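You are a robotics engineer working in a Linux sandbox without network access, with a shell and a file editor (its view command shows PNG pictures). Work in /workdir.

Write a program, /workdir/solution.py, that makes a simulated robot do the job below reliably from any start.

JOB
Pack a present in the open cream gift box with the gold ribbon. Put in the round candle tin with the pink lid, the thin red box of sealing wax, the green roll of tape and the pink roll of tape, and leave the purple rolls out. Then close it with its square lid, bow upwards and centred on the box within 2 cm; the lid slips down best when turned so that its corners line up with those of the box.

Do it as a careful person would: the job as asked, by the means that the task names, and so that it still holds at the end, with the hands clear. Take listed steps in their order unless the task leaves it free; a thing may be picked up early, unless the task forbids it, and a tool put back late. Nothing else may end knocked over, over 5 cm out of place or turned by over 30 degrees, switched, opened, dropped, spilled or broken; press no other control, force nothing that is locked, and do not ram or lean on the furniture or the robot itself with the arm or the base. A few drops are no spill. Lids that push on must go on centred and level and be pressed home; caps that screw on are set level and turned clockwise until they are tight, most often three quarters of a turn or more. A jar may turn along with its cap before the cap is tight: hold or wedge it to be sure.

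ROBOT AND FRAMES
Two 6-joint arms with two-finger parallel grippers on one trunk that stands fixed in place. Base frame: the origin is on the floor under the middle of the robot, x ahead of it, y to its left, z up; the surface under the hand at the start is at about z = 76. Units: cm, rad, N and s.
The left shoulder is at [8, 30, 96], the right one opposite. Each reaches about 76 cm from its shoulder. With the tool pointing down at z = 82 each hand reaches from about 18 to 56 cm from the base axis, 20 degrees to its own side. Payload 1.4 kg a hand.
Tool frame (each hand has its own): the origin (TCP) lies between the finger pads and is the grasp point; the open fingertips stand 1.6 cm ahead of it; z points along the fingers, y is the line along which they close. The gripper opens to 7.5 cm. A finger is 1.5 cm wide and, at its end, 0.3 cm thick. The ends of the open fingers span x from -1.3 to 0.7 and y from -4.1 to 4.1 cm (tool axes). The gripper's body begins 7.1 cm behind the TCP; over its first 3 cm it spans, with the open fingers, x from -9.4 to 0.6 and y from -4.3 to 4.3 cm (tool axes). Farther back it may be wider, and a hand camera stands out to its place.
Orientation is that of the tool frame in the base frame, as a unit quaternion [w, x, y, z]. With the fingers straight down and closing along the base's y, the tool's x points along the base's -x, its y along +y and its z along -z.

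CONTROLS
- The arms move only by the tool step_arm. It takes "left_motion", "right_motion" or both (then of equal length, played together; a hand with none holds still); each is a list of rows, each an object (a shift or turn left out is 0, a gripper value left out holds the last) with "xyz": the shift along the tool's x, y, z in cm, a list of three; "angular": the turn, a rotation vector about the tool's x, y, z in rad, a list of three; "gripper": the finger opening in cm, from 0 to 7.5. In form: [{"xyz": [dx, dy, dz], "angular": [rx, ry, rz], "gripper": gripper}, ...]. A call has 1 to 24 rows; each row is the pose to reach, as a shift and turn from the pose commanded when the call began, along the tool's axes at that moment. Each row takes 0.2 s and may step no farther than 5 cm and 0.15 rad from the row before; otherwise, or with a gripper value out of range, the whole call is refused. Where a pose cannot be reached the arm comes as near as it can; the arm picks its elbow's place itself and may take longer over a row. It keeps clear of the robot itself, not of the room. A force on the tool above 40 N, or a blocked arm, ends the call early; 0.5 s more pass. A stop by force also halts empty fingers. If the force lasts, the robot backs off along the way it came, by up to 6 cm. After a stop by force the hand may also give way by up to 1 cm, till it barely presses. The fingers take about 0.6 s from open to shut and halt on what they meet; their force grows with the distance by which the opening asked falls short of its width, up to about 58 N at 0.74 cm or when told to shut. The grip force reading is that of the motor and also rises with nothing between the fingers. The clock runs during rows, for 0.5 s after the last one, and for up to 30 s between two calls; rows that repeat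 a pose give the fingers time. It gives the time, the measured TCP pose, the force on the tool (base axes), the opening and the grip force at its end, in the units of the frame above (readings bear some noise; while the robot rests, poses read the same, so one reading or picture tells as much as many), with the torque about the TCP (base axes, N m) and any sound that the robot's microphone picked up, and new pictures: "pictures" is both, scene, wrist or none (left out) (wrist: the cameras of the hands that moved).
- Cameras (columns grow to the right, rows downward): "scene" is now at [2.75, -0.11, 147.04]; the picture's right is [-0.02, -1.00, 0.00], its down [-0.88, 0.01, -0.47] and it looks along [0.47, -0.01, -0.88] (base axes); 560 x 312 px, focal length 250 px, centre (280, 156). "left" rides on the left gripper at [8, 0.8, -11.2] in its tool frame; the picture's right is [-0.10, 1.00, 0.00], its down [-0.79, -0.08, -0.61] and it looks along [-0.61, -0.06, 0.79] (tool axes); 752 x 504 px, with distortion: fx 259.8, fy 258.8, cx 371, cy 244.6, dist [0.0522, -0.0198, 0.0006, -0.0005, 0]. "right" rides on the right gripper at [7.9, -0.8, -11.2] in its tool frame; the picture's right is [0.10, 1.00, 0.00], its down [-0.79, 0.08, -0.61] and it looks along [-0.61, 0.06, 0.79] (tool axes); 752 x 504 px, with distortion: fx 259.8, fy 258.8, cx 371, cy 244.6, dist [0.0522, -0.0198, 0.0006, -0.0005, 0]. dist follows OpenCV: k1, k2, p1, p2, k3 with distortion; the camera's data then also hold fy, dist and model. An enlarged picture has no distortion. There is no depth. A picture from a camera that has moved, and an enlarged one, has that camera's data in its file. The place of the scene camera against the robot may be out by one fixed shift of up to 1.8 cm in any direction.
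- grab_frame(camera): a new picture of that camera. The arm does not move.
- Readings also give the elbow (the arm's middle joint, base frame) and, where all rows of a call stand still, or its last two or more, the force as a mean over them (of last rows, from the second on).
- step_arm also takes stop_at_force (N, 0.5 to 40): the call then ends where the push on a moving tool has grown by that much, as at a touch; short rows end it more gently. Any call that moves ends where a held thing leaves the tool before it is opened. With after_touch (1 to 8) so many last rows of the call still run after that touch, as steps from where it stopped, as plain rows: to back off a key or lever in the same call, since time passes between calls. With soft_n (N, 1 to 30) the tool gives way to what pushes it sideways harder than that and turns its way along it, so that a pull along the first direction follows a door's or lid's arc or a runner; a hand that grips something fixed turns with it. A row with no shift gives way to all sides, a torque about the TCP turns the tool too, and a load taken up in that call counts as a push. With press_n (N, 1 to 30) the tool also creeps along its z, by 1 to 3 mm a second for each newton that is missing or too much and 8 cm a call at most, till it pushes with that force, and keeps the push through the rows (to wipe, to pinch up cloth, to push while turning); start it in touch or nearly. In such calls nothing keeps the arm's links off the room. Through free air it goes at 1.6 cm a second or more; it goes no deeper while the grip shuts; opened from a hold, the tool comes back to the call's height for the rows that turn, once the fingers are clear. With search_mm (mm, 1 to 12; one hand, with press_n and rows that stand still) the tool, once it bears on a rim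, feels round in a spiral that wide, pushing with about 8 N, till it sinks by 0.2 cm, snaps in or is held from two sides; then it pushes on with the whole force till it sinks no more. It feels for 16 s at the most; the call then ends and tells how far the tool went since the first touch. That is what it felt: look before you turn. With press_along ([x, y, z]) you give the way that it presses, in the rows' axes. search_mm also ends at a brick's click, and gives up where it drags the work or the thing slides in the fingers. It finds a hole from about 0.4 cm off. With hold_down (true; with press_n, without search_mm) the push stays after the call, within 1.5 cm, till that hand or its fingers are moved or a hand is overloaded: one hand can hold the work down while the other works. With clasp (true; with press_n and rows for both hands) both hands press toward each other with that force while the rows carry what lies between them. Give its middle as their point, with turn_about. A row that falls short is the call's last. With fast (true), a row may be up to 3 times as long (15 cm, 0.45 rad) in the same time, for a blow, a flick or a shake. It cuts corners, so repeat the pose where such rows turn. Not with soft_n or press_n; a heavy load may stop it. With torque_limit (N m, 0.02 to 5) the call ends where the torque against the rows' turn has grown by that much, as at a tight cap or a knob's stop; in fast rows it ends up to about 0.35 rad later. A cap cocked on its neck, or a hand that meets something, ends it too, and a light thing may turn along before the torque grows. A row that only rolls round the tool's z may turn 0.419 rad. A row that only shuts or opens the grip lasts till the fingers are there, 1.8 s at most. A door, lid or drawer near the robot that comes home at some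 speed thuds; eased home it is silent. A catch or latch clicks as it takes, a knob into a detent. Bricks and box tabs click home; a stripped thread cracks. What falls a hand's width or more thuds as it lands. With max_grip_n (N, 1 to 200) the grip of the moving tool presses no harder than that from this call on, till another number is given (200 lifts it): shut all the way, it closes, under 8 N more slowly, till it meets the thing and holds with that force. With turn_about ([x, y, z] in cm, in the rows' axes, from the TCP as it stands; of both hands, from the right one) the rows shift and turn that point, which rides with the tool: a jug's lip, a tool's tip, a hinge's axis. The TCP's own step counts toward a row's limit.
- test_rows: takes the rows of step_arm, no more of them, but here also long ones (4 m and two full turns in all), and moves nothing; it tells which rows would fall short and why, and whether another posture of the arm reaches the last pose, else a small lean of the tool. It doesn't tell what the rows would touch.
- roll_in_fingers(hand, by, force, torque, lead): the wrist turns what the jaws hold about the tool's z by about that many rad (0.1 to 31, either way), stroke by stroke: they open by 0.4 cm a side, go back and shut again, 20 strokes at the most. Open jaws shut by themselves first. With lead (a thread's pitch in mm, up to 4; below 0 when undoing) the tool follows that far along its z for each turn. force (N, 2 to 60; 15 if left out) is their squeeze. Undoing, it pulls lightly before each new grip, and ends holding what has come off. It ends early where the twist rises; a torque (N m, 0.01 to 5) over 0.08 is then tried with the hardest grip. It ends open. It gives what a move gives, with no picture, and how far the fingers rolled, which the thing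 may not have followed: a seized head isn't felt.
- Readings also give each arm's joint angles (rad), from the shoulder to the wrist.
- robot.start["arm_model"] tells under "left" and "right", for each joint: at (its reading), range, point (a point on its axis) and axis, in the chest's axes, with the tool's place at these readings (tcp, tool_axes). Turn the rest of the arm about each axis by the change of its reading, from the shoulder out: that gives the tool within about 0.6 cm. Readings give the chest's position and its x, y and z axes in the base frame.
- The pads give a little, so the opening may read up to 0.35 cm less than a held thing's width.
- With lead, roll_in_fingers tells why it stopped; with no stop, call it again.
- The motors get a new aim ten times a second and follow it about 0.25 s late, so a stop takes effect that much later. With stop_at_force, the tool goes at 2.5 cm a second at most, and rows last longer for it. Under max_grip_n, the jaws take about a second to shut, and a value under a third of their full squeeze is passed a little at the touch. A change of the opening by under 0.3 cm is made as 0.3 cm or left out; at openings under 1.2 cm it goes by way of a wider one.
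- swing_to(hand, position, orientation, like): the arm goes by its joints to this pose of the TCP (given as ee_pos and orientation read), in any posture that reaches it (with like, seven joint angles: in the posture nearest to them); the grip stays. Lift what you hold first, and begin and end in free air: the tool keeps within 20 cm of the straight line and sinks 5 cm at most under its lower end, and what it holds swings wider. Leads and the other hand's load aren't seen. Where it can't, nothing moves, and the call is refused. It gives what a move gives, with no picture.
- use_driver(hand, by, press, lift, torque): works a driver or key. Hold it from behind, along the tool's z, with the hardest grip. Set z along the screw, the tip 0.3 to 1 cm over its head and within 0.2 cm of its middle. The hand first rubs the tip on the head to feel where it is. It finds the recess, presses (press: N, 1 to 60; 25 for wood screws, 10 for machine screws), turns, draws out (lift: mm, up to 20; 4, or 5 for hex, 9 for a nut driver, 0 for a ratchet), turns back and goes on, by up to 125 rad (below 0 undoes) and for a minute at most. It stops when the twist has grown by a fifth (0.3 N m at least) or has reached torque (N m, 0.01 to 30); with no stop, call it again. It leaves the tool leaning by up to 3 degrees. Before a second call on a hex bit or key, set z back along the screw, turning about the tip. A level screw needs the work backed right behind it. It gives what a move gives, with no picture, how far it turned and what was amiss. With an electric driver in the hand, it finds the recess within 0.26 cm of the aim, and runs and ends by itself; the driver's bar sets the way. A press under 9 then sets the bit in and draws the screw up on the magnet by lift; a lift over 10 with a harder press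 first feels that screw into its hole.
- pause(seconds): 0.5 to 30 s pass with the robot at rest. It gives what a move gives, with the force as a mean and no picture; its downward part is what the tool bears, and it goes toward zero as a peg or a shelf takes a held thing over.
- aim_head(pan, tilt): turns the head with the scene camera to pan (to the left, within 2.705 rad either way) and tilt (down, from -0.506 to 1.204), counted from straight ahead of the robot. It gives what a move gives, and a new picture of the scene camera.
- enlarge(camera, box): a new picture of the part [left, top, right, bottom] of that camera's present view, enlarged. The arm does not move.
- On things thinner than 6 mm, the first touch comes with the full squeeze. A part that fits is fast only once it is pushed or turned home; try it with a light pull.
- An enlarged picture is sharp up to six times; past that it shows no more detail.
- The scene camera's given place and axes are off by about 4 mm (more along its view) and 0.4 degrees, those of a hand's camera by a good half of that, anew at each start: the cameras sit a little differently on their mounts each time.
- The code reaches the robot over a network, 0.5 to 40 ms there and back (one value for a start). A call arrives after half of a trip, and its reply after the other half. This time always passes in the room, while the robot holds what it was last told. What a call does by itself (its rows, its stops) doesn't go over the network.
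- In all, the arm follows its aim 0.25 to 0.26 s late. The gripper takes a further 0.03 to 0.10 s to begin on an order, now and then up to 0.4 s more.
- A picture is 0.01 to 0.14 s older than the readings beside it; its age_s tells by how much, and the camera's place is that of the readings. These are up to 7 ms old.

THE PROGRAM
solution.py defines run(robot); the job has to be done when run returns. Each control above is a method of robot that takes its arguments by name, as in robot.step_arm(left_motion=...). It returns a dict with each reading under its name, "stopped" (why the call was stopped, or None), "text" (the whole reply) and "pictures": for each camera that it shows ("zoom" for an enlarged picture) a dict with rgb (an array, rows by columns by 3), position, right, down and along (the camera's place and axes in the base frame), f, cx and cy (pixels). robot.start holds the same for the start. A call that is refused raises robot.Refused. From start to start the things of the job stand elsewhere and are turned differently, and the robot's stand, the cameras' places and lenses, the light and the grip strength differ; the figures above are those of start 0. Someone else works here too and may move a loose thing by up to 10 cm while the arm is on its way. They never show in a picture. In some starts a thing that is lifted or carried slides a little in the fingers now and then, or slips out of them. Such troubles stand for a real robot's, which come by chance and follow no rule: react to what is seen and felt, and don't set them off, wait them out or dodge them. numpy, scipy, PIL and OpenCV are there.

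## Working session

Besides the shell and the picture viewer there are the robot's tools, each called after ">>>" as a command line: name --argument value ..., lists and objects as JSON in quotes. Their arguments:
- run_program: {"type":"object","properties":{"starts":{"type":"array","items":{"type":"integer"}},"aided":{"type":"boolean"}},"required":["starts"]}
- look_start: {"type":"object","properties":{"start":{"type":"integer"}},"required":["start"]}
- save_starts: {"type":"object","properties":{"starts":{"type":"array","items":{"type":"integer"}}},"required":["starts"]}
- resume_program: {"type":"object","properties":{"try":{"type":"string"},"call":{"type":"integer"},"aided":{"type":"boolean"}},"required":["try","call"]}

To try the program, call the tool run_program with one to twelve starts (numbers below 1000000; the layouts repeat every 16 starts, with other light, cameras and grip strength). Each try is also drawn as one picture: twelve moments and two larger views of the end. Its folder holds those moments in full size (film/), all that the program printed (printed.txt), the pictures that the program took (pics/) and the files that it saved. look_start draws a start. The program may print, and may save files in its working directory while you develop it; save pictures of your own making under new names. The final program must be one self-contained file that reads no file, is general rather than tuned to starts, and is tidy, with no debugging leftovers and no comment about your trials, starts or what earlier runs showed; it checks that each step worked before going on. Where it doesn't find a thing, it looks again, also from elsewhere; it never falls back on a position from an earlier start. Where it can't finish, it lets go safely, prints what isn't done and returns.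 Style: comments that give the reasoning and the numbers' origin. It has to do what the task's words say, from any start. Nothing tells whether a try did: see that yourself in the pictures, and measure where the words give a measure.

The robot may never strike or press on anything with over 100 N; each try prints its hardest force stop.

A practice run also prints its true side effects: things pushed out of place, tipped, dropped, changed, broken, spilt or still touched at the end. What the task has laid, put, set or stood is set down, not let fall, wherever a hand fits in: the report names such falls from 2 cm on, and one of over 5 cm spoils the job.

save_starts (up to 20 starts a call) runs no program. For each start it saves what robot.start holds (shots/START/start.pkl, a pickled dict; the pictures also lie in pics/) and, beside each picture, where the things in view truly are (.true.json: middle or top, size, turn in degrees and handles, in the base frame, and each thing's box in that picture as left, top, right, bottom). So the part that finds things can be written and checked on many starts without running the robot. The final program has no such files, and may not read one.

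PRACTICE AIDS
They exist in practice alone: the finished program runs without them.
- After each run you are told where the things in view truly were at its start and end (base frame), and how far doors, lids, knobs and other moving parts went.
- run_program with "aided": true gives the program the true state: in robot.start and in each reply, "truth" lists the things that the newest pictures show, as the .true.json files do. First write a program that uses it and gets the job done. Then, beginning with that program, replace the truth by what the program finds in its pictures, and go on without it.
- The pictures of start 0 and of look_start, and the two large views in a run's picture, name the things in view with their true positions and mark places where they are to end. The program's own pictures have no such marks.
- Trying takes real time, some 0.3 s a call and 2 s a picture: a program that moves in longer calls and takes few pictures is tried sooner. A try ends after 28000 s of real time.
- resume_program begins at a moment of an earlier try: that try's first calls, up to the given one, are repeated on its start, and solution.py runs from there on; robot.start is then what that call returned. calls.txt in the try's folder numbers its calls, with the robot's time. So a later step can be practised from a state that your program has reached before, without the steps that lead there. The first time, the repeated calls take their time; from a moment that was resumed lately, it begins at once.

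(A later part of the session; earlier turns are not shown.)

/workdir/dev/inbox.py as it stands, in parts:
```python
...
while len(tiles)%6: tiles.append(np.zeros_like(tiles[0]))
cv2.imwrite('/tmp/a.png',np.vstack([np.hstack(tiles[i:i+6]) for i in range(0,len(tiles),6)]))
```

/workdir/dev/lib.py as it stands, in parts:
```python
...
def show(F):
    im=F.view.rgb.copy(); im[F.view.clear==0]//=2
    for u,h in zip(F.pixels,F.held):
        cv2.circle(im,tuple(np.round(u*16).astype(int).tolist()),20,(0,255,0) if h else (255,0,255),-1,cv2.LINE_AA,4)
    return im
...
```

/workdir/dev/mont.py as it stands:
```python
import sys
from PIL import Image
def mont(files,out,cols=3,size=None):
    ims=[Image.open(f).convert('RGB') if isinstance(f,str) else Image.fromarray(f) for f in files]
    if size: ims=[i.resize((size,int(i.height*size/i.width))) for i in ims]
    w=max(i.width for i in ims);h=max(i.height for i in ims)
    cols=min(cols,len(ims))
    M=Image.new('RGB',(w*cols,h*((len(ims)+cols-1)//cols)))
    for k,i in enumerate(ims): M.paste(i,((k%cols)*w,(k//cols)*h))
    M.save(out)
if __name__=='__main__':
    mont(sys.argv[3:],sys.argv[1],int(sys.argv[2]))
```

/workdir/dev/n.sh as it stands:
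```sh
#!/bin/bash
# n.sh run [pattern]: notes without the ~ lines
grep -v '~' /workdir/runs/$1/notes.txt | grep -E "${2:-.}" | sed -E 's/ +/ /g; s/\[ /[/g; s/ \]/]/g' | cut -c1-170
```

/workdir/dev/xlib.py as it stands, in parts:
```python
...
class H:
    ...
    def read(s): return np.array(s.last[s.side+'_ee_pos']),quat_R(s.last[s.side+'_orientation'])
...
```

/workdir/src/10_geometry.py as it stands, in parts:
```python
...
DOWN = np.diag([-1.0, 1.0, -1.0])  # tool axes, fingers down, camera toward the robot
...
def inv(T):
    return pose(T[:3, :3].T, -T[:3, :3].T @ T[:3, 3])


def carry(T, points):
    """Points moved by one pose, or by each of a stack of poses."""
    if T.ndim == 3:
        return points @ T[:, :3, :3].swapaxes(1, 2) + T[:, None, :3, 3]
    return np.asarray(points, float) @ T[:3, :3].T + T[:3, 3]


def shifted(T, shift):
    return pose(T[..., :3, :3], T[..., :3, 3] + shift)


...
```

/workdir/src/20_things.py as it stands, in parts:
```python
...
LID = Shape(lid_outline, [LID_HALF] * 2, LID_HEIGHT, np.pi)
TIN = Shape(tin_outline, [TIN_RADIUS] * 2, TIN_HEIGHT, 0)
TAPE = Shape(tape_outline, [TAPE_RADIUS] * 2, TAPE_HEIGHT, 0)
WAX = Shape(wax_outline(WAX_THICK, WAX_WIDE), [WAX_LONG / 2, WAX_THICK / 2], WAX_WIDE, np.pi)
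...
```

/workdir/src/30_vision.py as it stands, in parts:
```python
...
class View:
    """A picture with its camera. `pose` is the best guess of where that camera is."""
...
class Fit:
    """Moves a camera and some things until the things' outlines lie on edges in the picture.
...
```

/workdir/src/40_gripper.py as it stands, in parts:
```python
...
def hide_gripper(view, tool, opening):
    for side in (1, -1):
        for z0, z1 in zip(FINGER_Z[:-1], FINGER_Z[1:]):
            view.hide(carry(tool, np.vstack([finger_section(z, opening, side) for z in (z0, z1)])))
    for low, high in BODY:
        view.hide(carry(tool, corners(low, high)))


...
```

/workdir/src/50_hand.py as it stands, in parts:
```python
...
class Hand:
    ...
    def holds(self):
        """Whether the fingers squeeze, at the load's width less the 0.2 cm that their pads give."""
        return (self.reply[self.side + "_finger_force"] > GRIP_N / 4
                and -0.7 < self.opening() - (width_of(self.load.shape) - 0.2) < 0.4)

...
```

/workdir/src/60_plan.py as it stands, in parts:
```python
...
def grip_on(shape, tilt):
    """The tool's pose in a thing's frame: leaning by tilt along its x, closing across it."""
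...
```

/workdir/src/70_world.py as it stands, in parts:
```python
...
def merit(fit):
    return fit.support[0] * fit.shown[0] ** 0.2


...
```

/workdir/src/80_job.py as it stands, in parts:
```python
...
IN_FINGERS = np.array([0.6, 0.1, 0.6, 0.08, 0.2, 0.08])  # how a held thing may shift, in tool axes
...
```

View /workdir/runs/027_start2019/film.png

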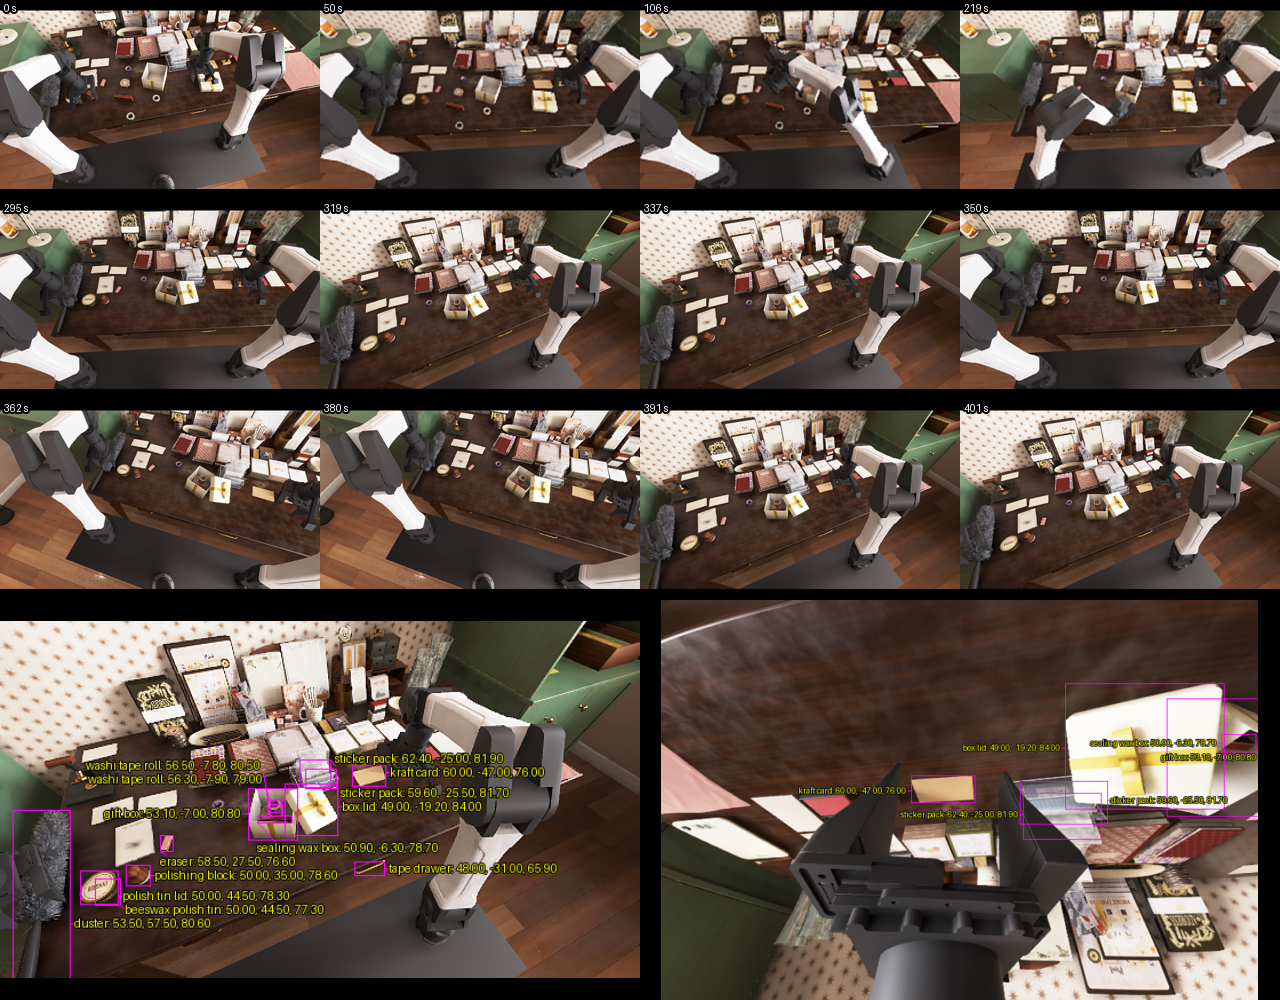

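```bash
cd /workdir; python3 - <<'EOF'
import cv2,numpy as np,glob
d='runs/027_start2019/pics/'
fs=sorted(glob.glob(d+'*.png'))
i=fs.index(d+'203_right.png')
sel=fs[i-3:i+1]+[d+'212_zoom.png',d+'213_zoom.png']
ims=[]
for f in sel:
    im=cv2.imread(f); im=cv2.resize(im,(520,int(520*im.shape[0]/im.shape[1]))); im=np.pad(im,((0,349-im.shape[0]),(0,0),(0,0)))
    cv2.putText(im,f[-14:],(5,25),0,.7,(0,255,255),2); ims.append(im)
cv2.imwrite('/tmp/a.png',np.vstack([np.hstack(ims[:3]),np.hstack(ims[3:])]))
EOF
cat dev/build.sh dev/s.sh; cat dev/x_drop.py; ls dev; grep -h "side eff" -r runs/023*/ 2>/dev/null | head -3
```

```text
#!/bin/bash
# build.sh [experiment files]: dev build with logging
cd /workdir; cat src/*.py "$@" dev/spy.py > solution.py; python3 -m py_compile solution.py
#!/bin/bash
# s.sh NNN : short notes of all tries of a run
for d in /workdir/runs/$1*; do echo "== $(basename $d)"; /workdir/dev/n.sh $(basename $d) "${2:-SETBACK|STOPPED|BLOCKED|MISSING|NOT SEEN|lid on box|PACK|CLOSE}" | cut -c1-${3:-130}; tail -3 $d/printed.txt | grep -v 'Looking again'; done

_rng = np.random.default_rng()
_dropped = {}
_play = Hand.play
def _xplay(hand, postures, opening=None, pace=3.5):
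    t = hand.load
    if t is not None and opening is None and len(postures) > 6 and t.name not in _dropped:
        _dropped[t.name] = 1
        share = _rng.choice([0.12, 0.25, 0.5, 0.8, 1.0])
        _play(hand, postures[:max(1, int(share * len(postures)))], None, pace)
        note('XDROP', t.name, float(share), (hand.pose() @ inv(hand.grip))[:3, 3])
        hand.send([hand.aim] * 3, min(hand.opening() + 0.7, OPEN))
        hand.send([hand.aim] * 3, 0)
        raise Setback("dropped")
    _play(hand, postures, opening, pace)
Hand.play = _xplay
build.sh
c1.py
e1.py
e2.py
e3.py
e4.py
end.py
f1.py
f2.py
f3.py
far.py
final.sh
fit0.py
g1.py
head.py
inbox.py
j1.py
k1.py
k2.py
kin.py
l1.py
lh.py
lh2.py
lib.py
mk.sh
mont.py
n.sh
opt.py
p1.py
p2.py
p3.py
pics.py
plot.py
poses.pkl
pp.py
reach.py
s.sh
slide.py
span.py
spy.py
steps.py
t1.py
t2.py
t3.py
tr.py
v1.py
v2.py
v3.py
v4.py
v5.py
v6.py
ve.py
vis.py
vt.py
x_body.py
x_drop.py
x_lid.py
x_relay.py
xlib.py
```

View /tmp/a.png

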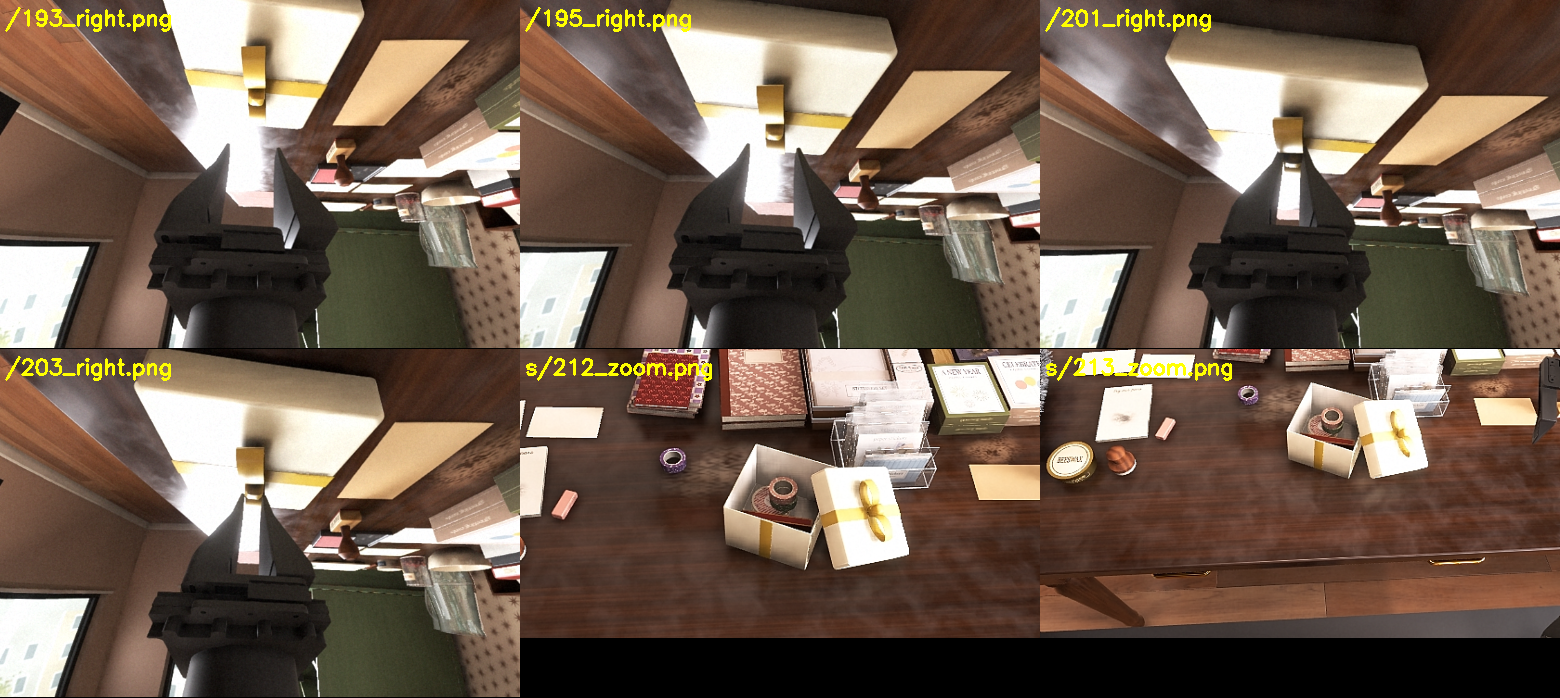

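```bash
cd /workdir; cp solution.py keep/solution_026_tidy.py; dev/build.sh; cat dev/spy.py; cat dev/lh2.py; cat dev/n.sh
```

```text
import pickle as _pickle
class _Spy:
    def __init__(s, robot):
        s._r = robot; s.start = robot.start; s.Refused = robot.Refused; s.log = [('start', {}, s._slim(robot.start))]
    @staticmethod
    def _slim(r):
        r = dict(r)
        if r.get('pictures'):
            r['pictures'] = {k: {**v, 'rgb': cv2.imencode('.jpg', v['rgb'], [cv2.IMWRITE_JPEG_QUALITY, 98, cv2.IMWRITE_JPEG_SAMPLING_FACTOR, cv2.IMWRITE_JPEG_SAMPLING_FACTOR_444])[1]} for k, v in r['pictures'].items()}
        return r
    def __getattr__(s, name):
        def call(**kw):
            r = getattr(s._r, name)(**kw); s.log.append((name, kw, s._slim(r))); return r
        return call
_SPY = []
def note(*a, **data):
    if a: _SPY[1].write('[%d] ' % (len([e for e in _SPY[0].log if e[0] != 'note']) - 1) + ' '.join(np.array2string(np.asarray(x), precision=2, suppress_small=True, max_line_width=200) if isinstance(x, (np.ndarray, float, list)) else str(x) for x in a) + '\n'); _SPY[1].flush()
    if data: _SPY[0].log.append(('note', data, {}))
_run = run
def run(robot):
    _SPY[:] = [_Spy(robot), open('notes.txt', 'w')]
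    try:
        _run(_SPY[0])
    finally:
        _pickle.dump(_SPY[0].log, open('log.pkl', 'wb'))
exec(open('/workdir/dev/lib.py').read())
S=pickle.load(open('/tmp/lid.pkl','rb'))
THR=.5
def mk(p,cam,op):
    v=View(p); v.pose=cam; hide_gripper(v,np.eye(4),op); return v
def err(T,t): return np.degrees(wrap(yaw_of(T)-np.radians(t['yaw']),np.pi)),np.degrees(lean_of(T))-t['tilt']
def test(verbose=True,spread=None):
  E=[];ims=[]
  for run,seq in S:
    g=seq[0][2]; line='%s t%2.0f'%(run,np.degrees(np.arccos(-g[2,2]))); g0=g
    for i,p,_,cam,tool,op,t in seq[:3]:
        v=mk(p,cam,op); f=max((Fit(v,[(LID,inv(g),IN_FINGERS if spread is None else spread)],reach=r) for r in (.4,1.5)),key=merit)
        if f.support[0]>THR: g=inv(f.poses[0])
        line+=' | s%.2f raw %4.1f %4.1f fit %4.1f %4.1f'%(f.support[0],*err(tool@inv(g0),t),*err(tool@inv(g),t)); E.append((*err(tool@inv(g0),t),*err(tool@inv(g),t)))
        if f.support[0]<.75 and len(ims)<6 and i==seq[1][0]: ims.append(show(f)[:300,130:620])
    if verbose: print(line)
  print('rms',np.sqrt((np.array(E)**2).mean(0)),'max',np.abs(E).max(0))
  if ims:
    while len(ims)%3: ims.append(ims[0]*0)
    cv2.imwrite('/tmp/a.png',np.vstack([np.hstack(ims[i:i+3]) for i in range(0,len(ims),3)])[...,::-1])
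if __name__=='__main__': test()
#!/bin/bash
# n.sh run [pattern]: notes without the ~ lines
grep -v '~' /workdir/runs/$1/notes.txt | grep -E "${2:-.}" | sed -E 's/ +/ /g; s/\[ /[/g; s/ \]/]/g' | cut -c1-170
```

>>> run_program --starts '[2019]' --aided true

```text
start 2019: the program ran to its end; ended at 310 s after 207 calls; force stops 0; side effects: none; picture: runs/028_start2019/film.png
truly, at the start (base frame, cm): rose candle tin middle [55.0, 13.0, 76.8], turned -90.0 degrees; gift box middle [53.2, -6.9, 80.8], turned -114.0 degrees; sealing wax box middle [43.0, 14.5, 78.3], turned 163.0 degrees; washi tape roll middle [31.2, 11.6, 76.7], turned -26.0 degrees; washi tape roll middle [39.9, -5.1, 76.7], turned 112.0 degrees; box lid middle [45.0, -42.1, 78.6], turned 80.0 degrees; polishing block middle [50.0, 35.0, 78.6], turned -90.0 degrees; polish tin lid middle [50.0, 44.5, 78.3], turned -90.0 degrees; beeswax polish tin middle [50.0, 44.5, 77.3], turned -90.0 degrees; sticker pack middle [59.6, -25.5, 81.7], turned -90.0 degrees; eraser middle [58.5, 27.5, 76.6], turned -20.0 degrees; tape drawer middle [48.0, -31.0, 65.9], slid to 0.0 (shut 0.0, open 30.0); sticker pack middle [62.4, -25.0, 81.9], turned -90.0 degrees; card drawer middle [48.0, 23.3, 65.9], slid to 0.0 (shut 0.0, open 30.0); sticker pack middle [63.8, -24.5, 82.1], turned -90.0 degrees; rose tin lid middle [55.0, 13.0, 77.4], turned -90.0 degrees
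truly, at the end (base frame, cm): rose candle tin middle [57.1, -6.1, 77.2], turned -148.0 degrees; gift box middle [53.4, -6.9, 80.8], turned -115.0 degrees; washi tape roll middle [56.9, -7.6, 80.5], turned 98.0 degrees; box lid middle [53.4, -6.9, 85.7], turned 65.0 degrees; polish tin lid middle [50.0, 44.5, 78.3], turned -90.0 degrees; beeswax polish tin middle [50.0, 44.5, 77.3], turned -90.0 degrees; polishing block middle [50.0, 35.0, 78.6], turned -90.0 degrees; duster middle [53.5, 57.5, 80.6], turned 0.0 degrees; sticker pack middle [59.6, -25.5, 81.7], turned -90.0 degrees; kraft card middle [60.0, -47.0, 76.0], turned -93.0 degrees; sticker pack middle [62.4, -25.0, 81.9], turned -90.0 degrees; eraser middle [58.5, 27.5, 76.6], turned -20.0 degrees; tape drawer middle [48.0, -31.0, 65.9], slid to 0.0 (shut 0.0, open 30.0); wooden rubber stamp middle [59.0, -60.0, 79.9], turned -90.0 degrees; tester pad middle [63.8, 37.0, 76.3], turned -86.0 degrees; sticker pack middle [63.8, -24.5, 82.1], turned -90.0 degrees
truly, parts that move: tape drawer slides from 0 (shut) to 300 (open) mm: 0 at the start, 0 to 0 on the way, 0 at the end; card drawer slides from 0 (shut) to 300 (open) mm: 0 at the start, 0 to 0 on the way, 0 at the end; bow notebook cover turns from 0 (shut) to 180 (open) degrees: -0 at the start, -0 to -0 on the way, -0 at the end
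Looking again: the lid has been moved
Done: the four presents are in the box and its lid is on.
```

```bash
cd /workdir; dev/n.sh 028_start2019 "PACK|hold|shut|SETB|lid " | tail -22; echo; for d in runs/02[0125]_* runs/028*; do grep -h "PACK lid" $d/notes.txt | tail -1 | awk '{print $4,$5}'; done | sort | uniq -c; cat dev/slide.py; cat dev/tr.py
```

```text
[97] PACK green tape right 40. 0.08 0.08
[108] shut green tape 4.29 15.8
[126] PACK pink tape right 40. 0.08 0.05
[134] shut pink tape 4.22 15.3
[155] PACK lid right 40. 0.11 0.02
[161] spot lid [45.07 -43.63 76.07] [-0.02 -0. -0.01] 0.06 [0.67] [0.72]
[163] spot lid [47.32 -38.03 76.] [2.25 5.6 -0.08] 15.84 [0.55] [0.57]
[163] SETBACK the lid has been moved
[170] survey lid [47.33 -37.91] -110.26 [1.]
[170] PACK lid right 30. 0.09 0.02
[174] spot lid [47.34 -38.12 76.09] [0.01 -0.21 0.09] 0.23 [0.97] [0.76]
[177] spot lid [47.43 -37.95 76.04] [0.08 0.16 -0.05] 0.2 [0.92] [0.94]
[182] shut lid 1.78 16.
[183] hold [-0. 0.1 0.05] [1.43 -0.17 2.72] [0.91] [0.9] 1.78
[185] hold [0.01 -0. -0.] [0.35 0.02 0.64] [0.91] [0.91] 1.78
[187] hold [0. -0. -0.] [0.09 0.02 0.09] [0.91] [0.91] 1.78
[192] lid step [0.03 0.01 -0.14] 1.78
[195] lid step [-0.12 0.02 -0.16] 1.78
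[198] lid step [-0.21 0.01 -0.17] 1.74
[200] hold [0.26 -0.01 -0.1] [1.08 3.41 2.84] [0.75] [0.91] 1.74
[200] lid sunk [-0.27 -0.44 -0.29 -0.06 0.03 -0.05]
[207] lid on box [-0.25 0.71 7.84] 1.9 1.03 [0.97] [1.] [0.22] True

      5 left 40.
      2 left 50.
      3 right 10.
      3 right 20.
     11 right 30.
      7 right 40.
      3 right 50.
"""slide.py NNN: true in-hand shifts"""
exec(open('/workdir/dev/lib.py').read())
N={'candle tin':'rose tin lid','sealing wax':'sealing wax box','green tape':'washi tape roll','pink tape':'washi tape roll','lid':'box lid'}
H={'candle tin':1.4,'sealing wax':2.3,'green tape':.75,'pink tape':.75,'lid':2.6}
for d in sorted(glob.glob('/workdir/runs/'+sys.argv[1]+'*')):
    L=pickle.load(open(d+'/log.pkl','rb')); i=-1; last=None; out=[]
    for n,k,r in L:
        if n!='note':
            i+=1; rr=r; continue
        if 'hold' in k and rr.get('truth'):
            name,side,grip,_,tool,op=k['hold']; T=tool@inv(grip); c=carry(T,[0,0,H[name]])
            ts=[t for t in rr['truth'] if t['name']==N[name]]
            if not ts: continue
            t=min(ts,key=lambda t:np.linalg.norm(t['centre']-c)); e=np.array(t['centre'])-c
            if name!=last: e0=e; out.append('\n  '+name[:7])
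            last=name; out.append('%d:%s%s'%(i,np.round((e-e0)@T[:3,:3],1).tolist(),'t%d'%t['tilt'] if t.get('tilt') else ''))
    print(d[-10:],' '.join(out).replace(', ',',').replace('-0.0','0').replace('0.0','0'))
print(t)
"""tr.py RUN side a b name: readings and truth per call"""
exec(open('/workdir/dev/lib.py').read())
L=[e for e in pickle.load(open(f'/workdir/runs/{sys.argv[1]}/log.pkl','rb')) if e[0]!='note']; s=sys.argv[2]
for j in range(int(sys.argv[3]),int(sys.argv[4])+1):
    n,k,r=L[j]
    print(j,n[:5],r.get('time'),r.get(s+'_opening'),r.get(s+'_finger_force'),r.get(s+'_ee_pos'),[(t['name'][:8],t['centre'],t['yaw'],t.get('tilt')) for t in r.get('truth') or [] if any(a in t['name'] for a in sys.argv[5:])],[l for l in r.get('text','').split('\n') if 'sound' in l or 'hear' in l])
```

```bash
cd /workdir; cat dev/lib.py; cat > /tmp/m.py <<'EOF'
exec(open('/workdir/dev/lib.py').read())
import json
L=pickle.load(open('/workdir/runs/028_start2019/log.pkl','rb'))
h=[k['hold'] for n,k,r in L if n=='note' and 'hold' in k][0]
cam=h[3]
def load(f):
    p=json.load(open(f+'.json')); p['rgb']=cv2.imread(f+'.png')[...,::-1].copy(); return p
g=grip_on(LID,np.radians(40)); print(np.round(g,2))
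for n in ('201','203'):
    v=View(load(f'/workdir/runs/027_start2019/pics/{n}_right')); v.pose=cam; hide_gripper(v,np.eye(4),1.75)
    fs=[Fit(v,[(LID,inv(g),IN_FINGERS)],reach=r) for r in (.4,1.5)]
    for f in fs: print(n,np.round(f.step[6:9],2),np.round(np.degrees(f.step[9:]),1),f.support,f.shown)
    f=max(fs,key=merit); g=inv(f.poses[0]); print('  tips',np.round(carry(g,np.array([[.65,0,1.6],[-.5,0,1.6],[0,0,0]])),2).tolist())
print()
for d in sorted(glob.glob('/workdir/runs/02[0-58]*')):
    try: L=pickle.load(open(d+'/log.pkl','rb'))
    except: continue
    out=[]
    for n,k,r in L:
        if n=='note' and 'hold' in k and k['hold'][0]=='lid':
            g=k['hold'][2]; t=carry(g,np.array([0.1,0,1.6])); out.append('(%.1f %.1f t%d %.2f)'%(t[0],t[2],np.degrees(np.arccos(-g[2,2])),k['hold'][5]))
    if out and '023' not in d: print(d[14:],*out[:5])
EOF
python3 /tmp/m.py
```

```text
import glob,pickle,sys,json
import numpy as np
np.set_printoptions(precision=2,suppress=True,linewidth=170)
sys.path.insert(0,'/workdir/dev')
from mont import mont
for f in sorted(glob.glob('/workdir/src/*.py')): exec(compile(open(f).read(),f,'exec'))
def show(F):
    im=F.view.rgb.copy(); im[F.view.clear==0]//=2
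    for u,h in zip(F.pixels,F.held):
        cv2.circle(im,tuple(np.round(u*16).astype(int).tolist()),20,(0,255,0) if h else (255,0,255),-1,cv2.LINE_AA,4)
    return im
def start_of(s): return pickle.load(open(f'/workdir/shots/{s}/start.pkl','rb'))
def truth_of(s):
    th={}
    for c in ('scene','left','right'):
        for t in json.load(open(f'/workdir/shots/{s}/pics/000_{c}.true.json'))['things']: th[(t['name'],tuple(t.get('centre',[0])))]=t
    return list(th.values())
SH={'gift box':BOX,'box lid':LID,'washi tape roll':TAPE,'rose tin lid':TIN,'sealing wax box':WAX}
def true_things(tr):
    return [(SH[t['name']],upright(*t['centre'][:2],76,np.radians(t['yaw']+90))) for t in tr if t['name'] in SH]
def note(*a,**k): pass
def load(run):
    L=pickle.load(open(f'/workdir/runs/{run}/log.pkl','rb'))
    for n,k,r in L:
        for p in (r.get('pictures') or {}).values(): p['rgb']=cv2.imdecode(p['rgb'],1)
    return L
class Fake:
    def __init__(s,start): s.start=start
[[-0.77  0.    0.64 -1.02]
 [ 0.    1.    0.    0.  ]
 [-0.64  0.   -0.77  5.07]
 [ 0.    0.    0.    1.  ]]
201 [-0.16  0.04  0.08] [-4.4 -3.  -0.6] [0.41] [0.93]
201 [-0.51  0.    0.22] [  0.4 -10.4  -0.2] [0.76] [0.91]
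  tips [[-0.41, -0.03, 3.4], [0.59, -0.03, 3.97], [-0.64, -0.04, 5.11]]
203 [ 0.07  0.04 -0.07] [-3.2 -0.2  1.1] [0.18] [0.91]
203 [-0.25  0.01 -0.58] [-2.2 -6.6 -0.9] [0.22] [0.89]
  tips [[-0.02, 0.04, 2.8], [1.04, 0.02, 3.25], [-0.05, 0.08, 4.52]]

020_start10 (-0.1 3.5 t29 1.77) (-0.1 3.6 t30 1.77) (-0.0 3.5 t30 1.77) (-0.0 3.5 t30 1.73)
020_start12 (-0.3 3.3 t20 1.77) (-0.3 3.3 t19 1.61) (-0.2 3.3 t19 1.59) (-0.2 3.3 t19 1.59)
020_start13 (-0.0 3.8 t29 1.78) (-0.1 3.8 t30 1.78) (-0.1 3.8 t30 1.74) (-0.1 3.8 t30 1.64)
020_start14 (-0.1 3.4 t50 1.72) (0.0 3.5 t50 1.70) (0.0 3.5 t50 1.70) (0.1 3.5 t50 1.70)
020_start15 (-0.0 3.7 t39 1.82) (-0.1 3.8 t40 1.79) (-0.0 3.8 t40 1.79) (-0.0 3.8 t40 1.75)
020_start17 (-0.0 3.7 t39 1.76) (0.2 3.5 t39 1.76) (0.2 3.5 t39 1.76) (0.2 3.5 t39 1.76)
020_start19 (-0.2 3.5 t29 1.57) (0.1 3.6 t29 1.57) (0.1 3.6 t29 1.57) (0.1 3.6 t29 1.57)
020_start20 (-0.2 3.5 t29 1.79) (-0.1 3.5 t29 1.76) (-0.1 3.5 t29 1.76) (-0.1 3.5 t29 1.65)
020_start21 (-0.2 3.9 t39 1.73) (-0.2 3.9 t39 1.73) (-0.2 3.8 t39 1.73) (-0.2 3.9 t39 1.73)
020_start25 (-0.1 3.7 t50 1.72) (-0.1 3.8 t49 1.72) (-0.1 3.8 t50 1.72) (-0.1 3.8 t49 1.70)
021_start100 (-0.1 3.9 t29 1.56) (-0.0 3.8 t29 1.56) (-0.0 3.8 t29 1.56) (-0.0 3.8 t29 1.56)
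021_start101 (-0.0 3.7 t39 1.73) (-0.0 3.7 t39 1.73) (-0.0 3.7 t39 1.71) (-0.1 3.8 t42 1.71)
021_start103 (-0.2 3.4 t9 1.56) (-0.1 3.4 t10 1.56) (-0.1 3.4 t10 1.56) (-0.1 3.4 t10 1.56)
021_start104 (-0.4 3.4 t9 1.75) (-0.4 3.5 t9 1.75) (-0.3 3.5 t9 1.56) (-0.1 3.5 t9 1.56)
021_start105 (0.0 3.8 t50 1.74) (0.1 3.8 t50 1.73) (0.1 3.8 t50 1.73) (0.1 3.8 t49 1.71)
021_start106 (-0.0 3.8 t29 1.76) (0.1 3.7 t30 1.76) (0.1 3.7 t30 1.76) (0.1 3.7 t30 1.55)
021_start107 (-0.3 3.9 t39 1.73) (-0.2 3.7 t39 1.73) (-0.2 3.7 t39 1.73) (-0.2 3.7 t39 1.73)
021_start108 (-0.3 3.5 t20 1.66) (-0.3 3.4 t20 1.66) (-0.3 3.4 t20 1.66) (-0.3 3.4 t20 1.66)
021_start11 (0.2 4.4 t39 1.51) (0.3 4.5 t40 1.51) (0.3 4.5 t40 1.51) (0.3 4.5 t40 1.51)
021_start13 (-0.2 3.5 t29 1.75) (-0.2 3.5 t29 1.75) (-0.2 3.5 t29 1.74) (-0.1 3.6 t31 1.74)
021_start24 (0.0 3.6 t20 1.56) (-0.0 3.7 t20 1.56) (0.0 3.7 t20 1.56) (0.0 3.7 t20 1.56)
022_start102 (-0.1 3.7 t50 1.73) (-0.7 3.9 t49 1.73) (-0.3 3.3 t45 1.73) (-0.3 3.3 t45 1.73) (-0.8 3.9 t46 1.73)
022_start108 (-0.1 3.8 t29 1.57) (-0.0 3.7 t30 1.57) (-0.0 3.7 t30 1.55) (-0.0 3.7 t29 1.55)
022_start109 (-0.3 3.7 t29 1.79) (-0.2 3.7 t29 1.79) (-0.2 3.7 t29 1.76) (-0.2 3.7 t29 1.74)
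022_start110 (-0.0 3.7 t50 1.70) (0.0 3.7 t50 1.70) (0.0 3.7 t50 1.51) (0.3 4.3 t44 1.51)
022_start111 (-0.1 3.5 t39 1.77) (-0.0 3.6 t40 1.76) (-0.0 3.6 t40 1.76) (-0.0 3.6 t40 1.72)
022_start112 (-0.2 3.6 t29 1.75) (-0.1 3.6 t30 1.58) (-0.0 3.6 t28 1.58) (-0.0 3.6 t28 1.58)
022_start113 (-0.0 3.7 t39 1.79) (0.1 3.7 t40 1.79) (0.1 3.7 t40 1.79) (0.1 3.7 t40 1.77)
022_start114 (-0.2 3.7 t39 1.72) (-0.2 3.5 t39 1.72) (-0.2 3.5 t39 1.72) (-0.2 3.5 t39 1.71)
022_start115 (-0.1 3.3 t20 1.59) (-0.1 3.3 t19 1.59) (-0.1 3.3 t19 1.59) (-0.1 3.3 t19 1.59)
022_start116 (-0.0 3.6 t29 1.56) (0.1 3.6 t29 1.56) (0.1 3.6 t29 1.56) (0.1 3.6 t29 1.56)
024_start10 (-0.1 3.7 t29 1.77) (-0.1 3.7 t30 1.77) (-0.1 3.7 t30 1.77) (-0.1 3.6 t39 1.77) (0.1 3.7 t40 1.73)
024_start13 (-0.2 3.7 t29 1.78) (-0.2 3.6 t29 1.78) (-0.2 3.6 t30 1.72) (-0.1 3.6 t39 1.78) (-0.0 3.6 t40 1.76)
024_start8 (-0.3 3.7 t9 1.56) (-0.1 3.6 t10 1.56) (-0.1 3.6 t10 1.54) (-0.0 4.6 t10 1.52)
024_start9 (0.0 4.0 t50 1.63) (0.2 4.1 t50 1.61) (0.2 4.1 t50 1.61) (-0.0 3.7 t39 1.73) (0.1 3.7 t39 1.73)
025_start200 (-0.3 3.4 t9 1.77) (-0.3 3.4 t10 1.75) (-0.3 3.4 t10 1.55) (-0.2 3.5 t9 1.55)
025_start201 (-0.1 3.6 t50 1.69) (0.1 3.7 t50 1.69) (0.1 3.7 t50 1.69) (-0.0 3.8 t50 1.71) (0.0 3.7 t50 1.71)
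025_start202 (-0.1 3.6 t29 1.79) (-0.1 3.5 t29 1.75) (-0.0 3.6 t32 1.75) (-0.0 3.6 t32 1.73)
025_start203 (-0.1 3.6 t39 1.72) (0.1 3.6 t39 1.72) (0.1 3.6 t39 1.72) (0.1 3.6 t39 1.55)
025_start204 (-0.1 3.7 t29 1.73) (-0.1 3.6 t30 1.66) (-0.1 3.6 t29 1.55) (-0.0 3.8 t26 1.55)
025_start205 (-0.1 3.7 t39 1.80) (-0.0 3.8 t40 1.80) (-0.0 3.8 t40 1.80) (-0.0 3.8 t40 1.77)
025_start206 (0.1 4.1 t50 1.79) (0.0 4.1 t50 1.74) (0.1 4.1 t50 1.74) (0.1 4.2 t50 1.64)
025_start207 (-0.0 3.9 t39 1.56) (0.3 3.9 t40 1.56) (0.3 3.9 t40 1.56) (0.3 3.9 t40 1.56)
025_start208 (-0.1 3.7 t29 1.55) (0.1 3.6 t29 1.55) (0.1 3.6 t29 1.55) (0.1 3.6 t29 1.55)
025_start209 (-0.2 3.4 t39 1.70) (-0.3 3.4 t39 1.70) (-0.3 3.4 t39 1.70) (-0.4 3.6 t41 1.70)
025_start210 (0.0 4.0 t39 1.75) (-0.1 3.9 t39 1.73) (-0.1 3.9 t39 1.73) (-0.1 3.9 t39 1.72)
025_start211 (0.1 3.8 t39 1.57) (0.3 3.8 t39 1.57) (0.3 3.8 t39 1.57) (0.3 3.8 t39 1.57)
028_start2019 (-0.1 3.6 t29 1.78) (-0.1 3.6 t29 1.78) (-0.1 3.7 t29 1.78) (-0.1 3.7 t29 1.74)
```

```bash
cd /workdir; cat > /tmp/m.py <<'EOF'
exec(open('/workdir/dev/lib.py').read())
L=pickle.load(open('/workdir/runs/028_start2019/log.pkl','rb'))
h=[k['hold'] for n,k,r in L if n=='note' and 'hold' in k][0]
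cam=h[3]
def ld(f):
    p=json.load(open(f+'.json')); p['rgb']=cv2.imread(f+'.png')[...,::-1].copy(); return p
ims=[]
for n in ('201','203'):
    v=View(ld(f'/workdir/runs/027_start2019/pics/{n}_right')); v.pose=cam; hide_gripper(v,np.eye(4),1.75)
    fs=[]
    for t in (15,22,30,38,45):
      for dz in (0,.7,1.4):
        for dx in (-1,0,1):
          g=shifted(grip_on(LID,np.radians(t)),(dx,0,dz)); fs.append(Fit(v,[(LID,inv(g),IN_FINGERS*[1,2,1,1.5,1,1.5])],reach=.8))
    fs.sort(key=merit,reverse=True)
    for f in fs[:3]:
        g=inv(f.poses[0]); print(n,f.support,np.round(carry(g,np.array([0.1,0,1.6])),2),np.degrees(Rotation.from_matrix(g[:3,:3]@DOWN).as_rotvec()))
    ims.append(show(fs[0])[:300,130:620])
cv2.imwrite('/tmp/a.png',np.hstack(ims)[...,::-1])
EOF
python3 /tmp/m.py; cat runs/027_start2019/pics/20[13]_right.json
```

```text
201 [0.76] [ 0.07 -0.03  3.67] [  0.44 -29.55  -0.08]
201 [0.76] [ 0.07 -0.03  3.67] [  0.44 -29.55  -0.08]
201 [0.76] [ 0.07 -0.03  3.67] [  0.43 -29.55  -0.09]
203 [0.72] [ 0.07 -0.04  5.33] [  0.31 -31.66   0.51]
203 [0.72] [ 0.07 -0.04  5.34] [  0.3  -31.7    0.51]
203 [0.71] [ 0.07 -0.04  5.33] [  0.29 -31.68   0.51]
{"position": [46.66, -28.92, 86.84], "right": [0.9921, -0.0831, -0.0939], "down": [0.0541, -0.3925, 0.9182], "along": [-0.1132, -0.916, -0.3849], "f": 259.8, "cx": 371.0, "cy": 244.6, "fy": 258.8, "dist": [0.0522, -0.0198, 0.0006, -0.0005, 0], "model": "radial", "age_s": 0.033}{"position": [46.67, -28.81, 89.53], "right": [0.9912, -0.0828, -0.1031], "down": [0.0627, -0.3931, 0.9174], "along": [-0.1165, -0.9158, -0.3844], "f": 259.8, "cx": 371.0, "cy": 244.6, "fy": 258.8, "dist": [0.0522, -0.0198, 0.0006, -0.0005, 0], "model": "radial", "age_s": 0.035}
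```

View /tmp/a.png

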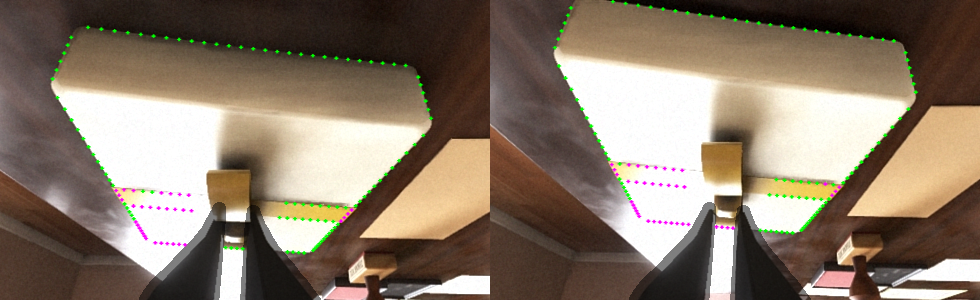

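```bash
cd /workdir; cat > /tmp/h.py <<'EOF'
exec(open('/workdir/dev/lib.py').read())
N={'candle tin':'rose tin lid','sealing wax':'sealing wax box','green tape':'washi tape roll','pink tape':'washi tape roll','lid':'box lid'}
H={'candle tin':1.4,'sealing wax':2.3,'green tape':.75,'pink tape':.75,'lid':2.6}
S=[]
for d in sorted(glob.glob('/workdir/runs/02[012458]*')):
    try: L=pickle.load(open(d+'/log.pkl','rb'))
    except: continue
    i=-1; last=None
    for n,k,r in L:
        if n!='note':
            i+=1; rr=r; nn=n; continue
        if 'hold' in k and rr.get('truth') and nn=='grab_frame':
            name,side,grip,cam,tool,op=k['hold']
            ts=[t for t in rr['truth'] if t['name']==N[name]]
            if name!=last or i-li>40: g0=grip; e0=None; cnt=0
            last=name; li=i
            T=tool@inv(g0); c=carry(T,[0,0,H[name]])
            e=None
            if ts:
                t=min(ts,key=lambda t:np.linalg.norm(t['centre']-c)); e=np.array(t['centre'])-c
                if e0 is None: e0=e
                e=(e-e0)
            p=dict(rr['pictures'][side])
            S.append(dict(run=d[14:],i=i,name=name,g0=g0,grip=grip,cam=cam,tool=tool,op=op,e=e,p=p,k=cnt)); cnt+=1
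pickle.dump(S,open('/tmp/holds.pkl','wb'))
import collections
print(collections.Counter(s['name'] for s in S))
for s in S:
    if s['e'] is not None and s['e'][2]<-0.55: print(s['run'],s['i'],s['name'],s['k'],s['e'],s['op'])
EOF
python3 /tmp/h.py; grep -h "left the tool\|slipped" runs/02[012458]*/notes.txt | grep SETB | cut -c1-90
```

```text
Counter({'candle tin': 214, 'green tape': 206, 'lid': 206, 'sealing wax': 204, 'pink tape': 204})
020_start13 189 green tape 4 [-0.06  0.12 -0.72] 4.1
020_start13 195 green tape 5 [-0.1   0.08 -0.79] 4.1
022_start110 162 lid 2 [ 0.12 -0.15 -0.7 ] 1.51
022_start110 175 lid 3 [-0.19 -0.12 -0.77] 1.51
022_start111 50 candle tin 1 [-0.04 -0.02 -2.19] 6.66
024_start13 111 sealing wax 3 [ 0.05 -0.08 -0.6 ] 1.37
024_start13 113 sealing wax 4 [ 0.08 -0.04 -0.6 ] 1.37
024_start13 115 sealing wax 5 [ 0.15  0.   -0.88] 1.36
024_start13 117 sealing wax 6 [ 0.19 -0.19 -0.94] 1.36
024_start8 276 lid 2 [ 0.16 -0.35 -1.05] 1.54
024_start8 286 lid 3 [-0.22 -0.22 -1.  ] 1.52
024_start9 60 candle tin 3 [ 0.5   0.31 -0.67] 6.55
024_start9 62 candle tin 4 [ 0.47  0.23 -0.81] 6.55
024_start9 107 sealing wax 4 [ 0.19  0.85 -0.64] 1.37
024_start9 109 sealing wax 5 [-0.31  0.18 -0.7 ] 1.37
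024_start9 111 sealing wax 6 [-0.41  0.03 -0.73] 1.37
025_start201 219 lid 4 [ 0.83  0.25 -0.56] 1.71
025_start209 101 sealing wax 2 [-0.36  0.15 -1.14] 1.33
025_start209 103 sealing wax 3 [-0.4   0.12 -1.04] 1.33
[51] SETBACK stopped in row 1 (left hand): the held thing left the tool; the commanded pos
[70] SETBACK stopped in row 5 (right hand): the held thing left the tool; the commanded po
[44] SETBACK stopped in row 4 (left hand): the held thing left the tool; the commanded pos
[45] SETBACK stopped in row 4 (left hand): the held thing left the tool; the commanded pos
```

```bash
cd /workdir; cat > /tmp/h2.py <<'EOF'
exec(open('/workdir/dev/lib.py').read())
S=pickle.load(open('/tmp/holds.pkl','rb'))
SHP={'candle tin':TIN,'sealing wax':WAX,'green tape':TAPE,'pink tape':TAPE,'lid':LID}
R=[]
for s in S:
    if s['k']>2: continue
    p=dict(s['p']); p['rgb']=cv2.imdecode(p['rgb'],1)
    v=View(p); v.pose=s['cam']; hide_gripper(v,np.eye(4),s['op'])
    fs=[Fit(v,[(SHP[s['name']],inv(shifted(s['g0'],dz*Z)),IN_FINGERS)],reach=r) for dz,r in ((0,.4),(0,1.5),(.8,.6),(1.6,.6))]
    tip=lambda g: carry(g,np.array([0.1,0,1.6]))
    R.append((s['run'],s['i'],s['name'],s['k'],s['e'],[(merit(f),f.support[0],f.shown[0],tip(inv(f.poses[0]))-tip(s['g0'])) for f in fs]))
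pickle.dump(R,open('/tmp/holdfits.pkl','wb'))
EOF
cat > /tmp/h3.py <<'EOF'
exec(open('/workdir/dev/lib.py').read())
R=pickle.load(open('/tmp/holdfits.pkl','rb'))
for name in ('lid','sealing wax','candle tin','green tape','pink tape'):
    rows=[r for r in R if r[2]==name]; A=[]
    for r in rows:
        b=max(r[5],key=lambda x:x[0]); true=-r[4][2] if r[4] is not None else np.nan
        A.append((b[1],b[2],b[3][2],true))
    A=np.array(A); err=A[:,2]-A[:,3]
    print(name,len(A),'support pct',np.percentile(A[:,0],[0,5,50]),'shown',np.percentile(A[:,1],[0,50]),'err pct',np.nanpercentile(err,[0,2,10,50,90,98,100]))
    for r,a in zip(rows,A):
        if a[2]>0.55 or a[3]>0.55: print('    ',r[0],r[1],r[3],a)
EOF
time python3 /tmp/h2.py; python3 /tmp/h3.py
```

```text
lid 144 support pct [0.62 0.65 0.87] shown [0.86 0.91] err pct [-0.22 -0.17 -0.12 -0.01  0.09  0.46  0.61]
     022_start110 162 2 [0.89 0.95 0.68 0.7 ]
     024_start8 276 2 [0.78 0.88 0.91 1.05]
sealing wax 144 support pct [0.71 0.88 0.97] shown [0.21 0.4 ] err pct [-0.68 -0.46 -0.25 -0.1   0.21  0.61  0.84]
     020_start11 77 0 [ 1.    0.37  0.59 -0.  ]
     020_start11 81 2 [ 1.    0.42  0.78 -0.06]
     021_start13 77 0 [ 0.97  0.4   0.59 -0.  ]
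     022_start109 82 0 [ 0.97  0.43  0.69 -0.  ]
     022_start110 71 0 [ 0.97  0.41  0.6  -0.  ]
     022_start110 73 1 [0.97 0.42 0.6  0.05]
     022_start113 84 2 [0.94 0.42 0.79 0.17]
     022_start115 136 2 [0.91 0.4  0.59 0.55]
     024_start13 92 0 [ 0.97  0.37  0.58 -0.  ]
     025_start203 95 0 [ 1.    0.42  0.61 -0.  ]
     025_start209 101 2 [1.   0.48 1.07 1.14]
candle tin 147 support pct [0.73 0.79 0.94] shown [0.67 0.71] err pct [-0.98 -0.37 -0.25 -0.09  0.12  1.58  1.87]
     020_start11 45 1 [0.85 0.71 0.67 0.09]
     020_start17 44 0 [ 0.97  0.77  0.86 -0.  ]
     020_start19 47 0 [ 0.94  0.75  0.92 -0.  ]
     020_start21 49 2 [0.73 1.   1.82 0.18]
     021_start105 63 2 [0.77 1.   1.77 0.19]
     021_start107 41 0 [ 0.73  0.94  1.71 -0.  ]
     022_start102 47 2 [0.94 0.71 0.59 0.09]
     022_start111 50 1 [1.   0.85 1.22 2.19]
     022_start113 52 2 [0.86 0.75 1.1  0.06]
     022_start115 92 2 [ 0.77  0.73  0.96 -0.5 ]
     025_start202 48 0 [ 0.79  0.98  1.87 -0.  ]
green tape 144 support pct [0.72 0.78 0.9 ] shown [0.71 0.75] err pct [-0.33 -0.27 -0.2  -0.07  0.08  0.47  1.8 ]
     020_start15 108 1 [0.92 0.77 0.63 0.14]
     021_start104 102 2 [0.79 0.75 0.69 0.45]
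     021_start106 99 1 [0.87 1.   1.87 0.07]
     022_start109 132 2 [0.96 1.   1.84 0.13]
pink tape 144 support pct [0.72 0.77 0.92] shown [0.73 0.75] err pct [-0.51 -0.43 -0.21 -0.05  0.19  0.8   2.13]
     020_start12 142 2 [ 1.    0.96  1.82 -0.13]
     020_start15 141 2 [0.88 0.79 0.63 0.11]
     020_start17 146 1 [0.81 1.   1.79 0.18]
     020_start19 151 2 [0.72 0.75 0.58 0.18]
     021_start24 142 0 [ 0.76  0.79  0.67 -0.  ]
     021_start24 146 2 [0.9  0.77 0.64 0.23]
     022_start109 163 2 [0.86 0.81 0.63 0.1 ]
     025_start201 169 2 [ 0.87  1.    1.83 -0.3 ]
real	0m19.812s
user	0m19.875s
sys	0m0.136s
```

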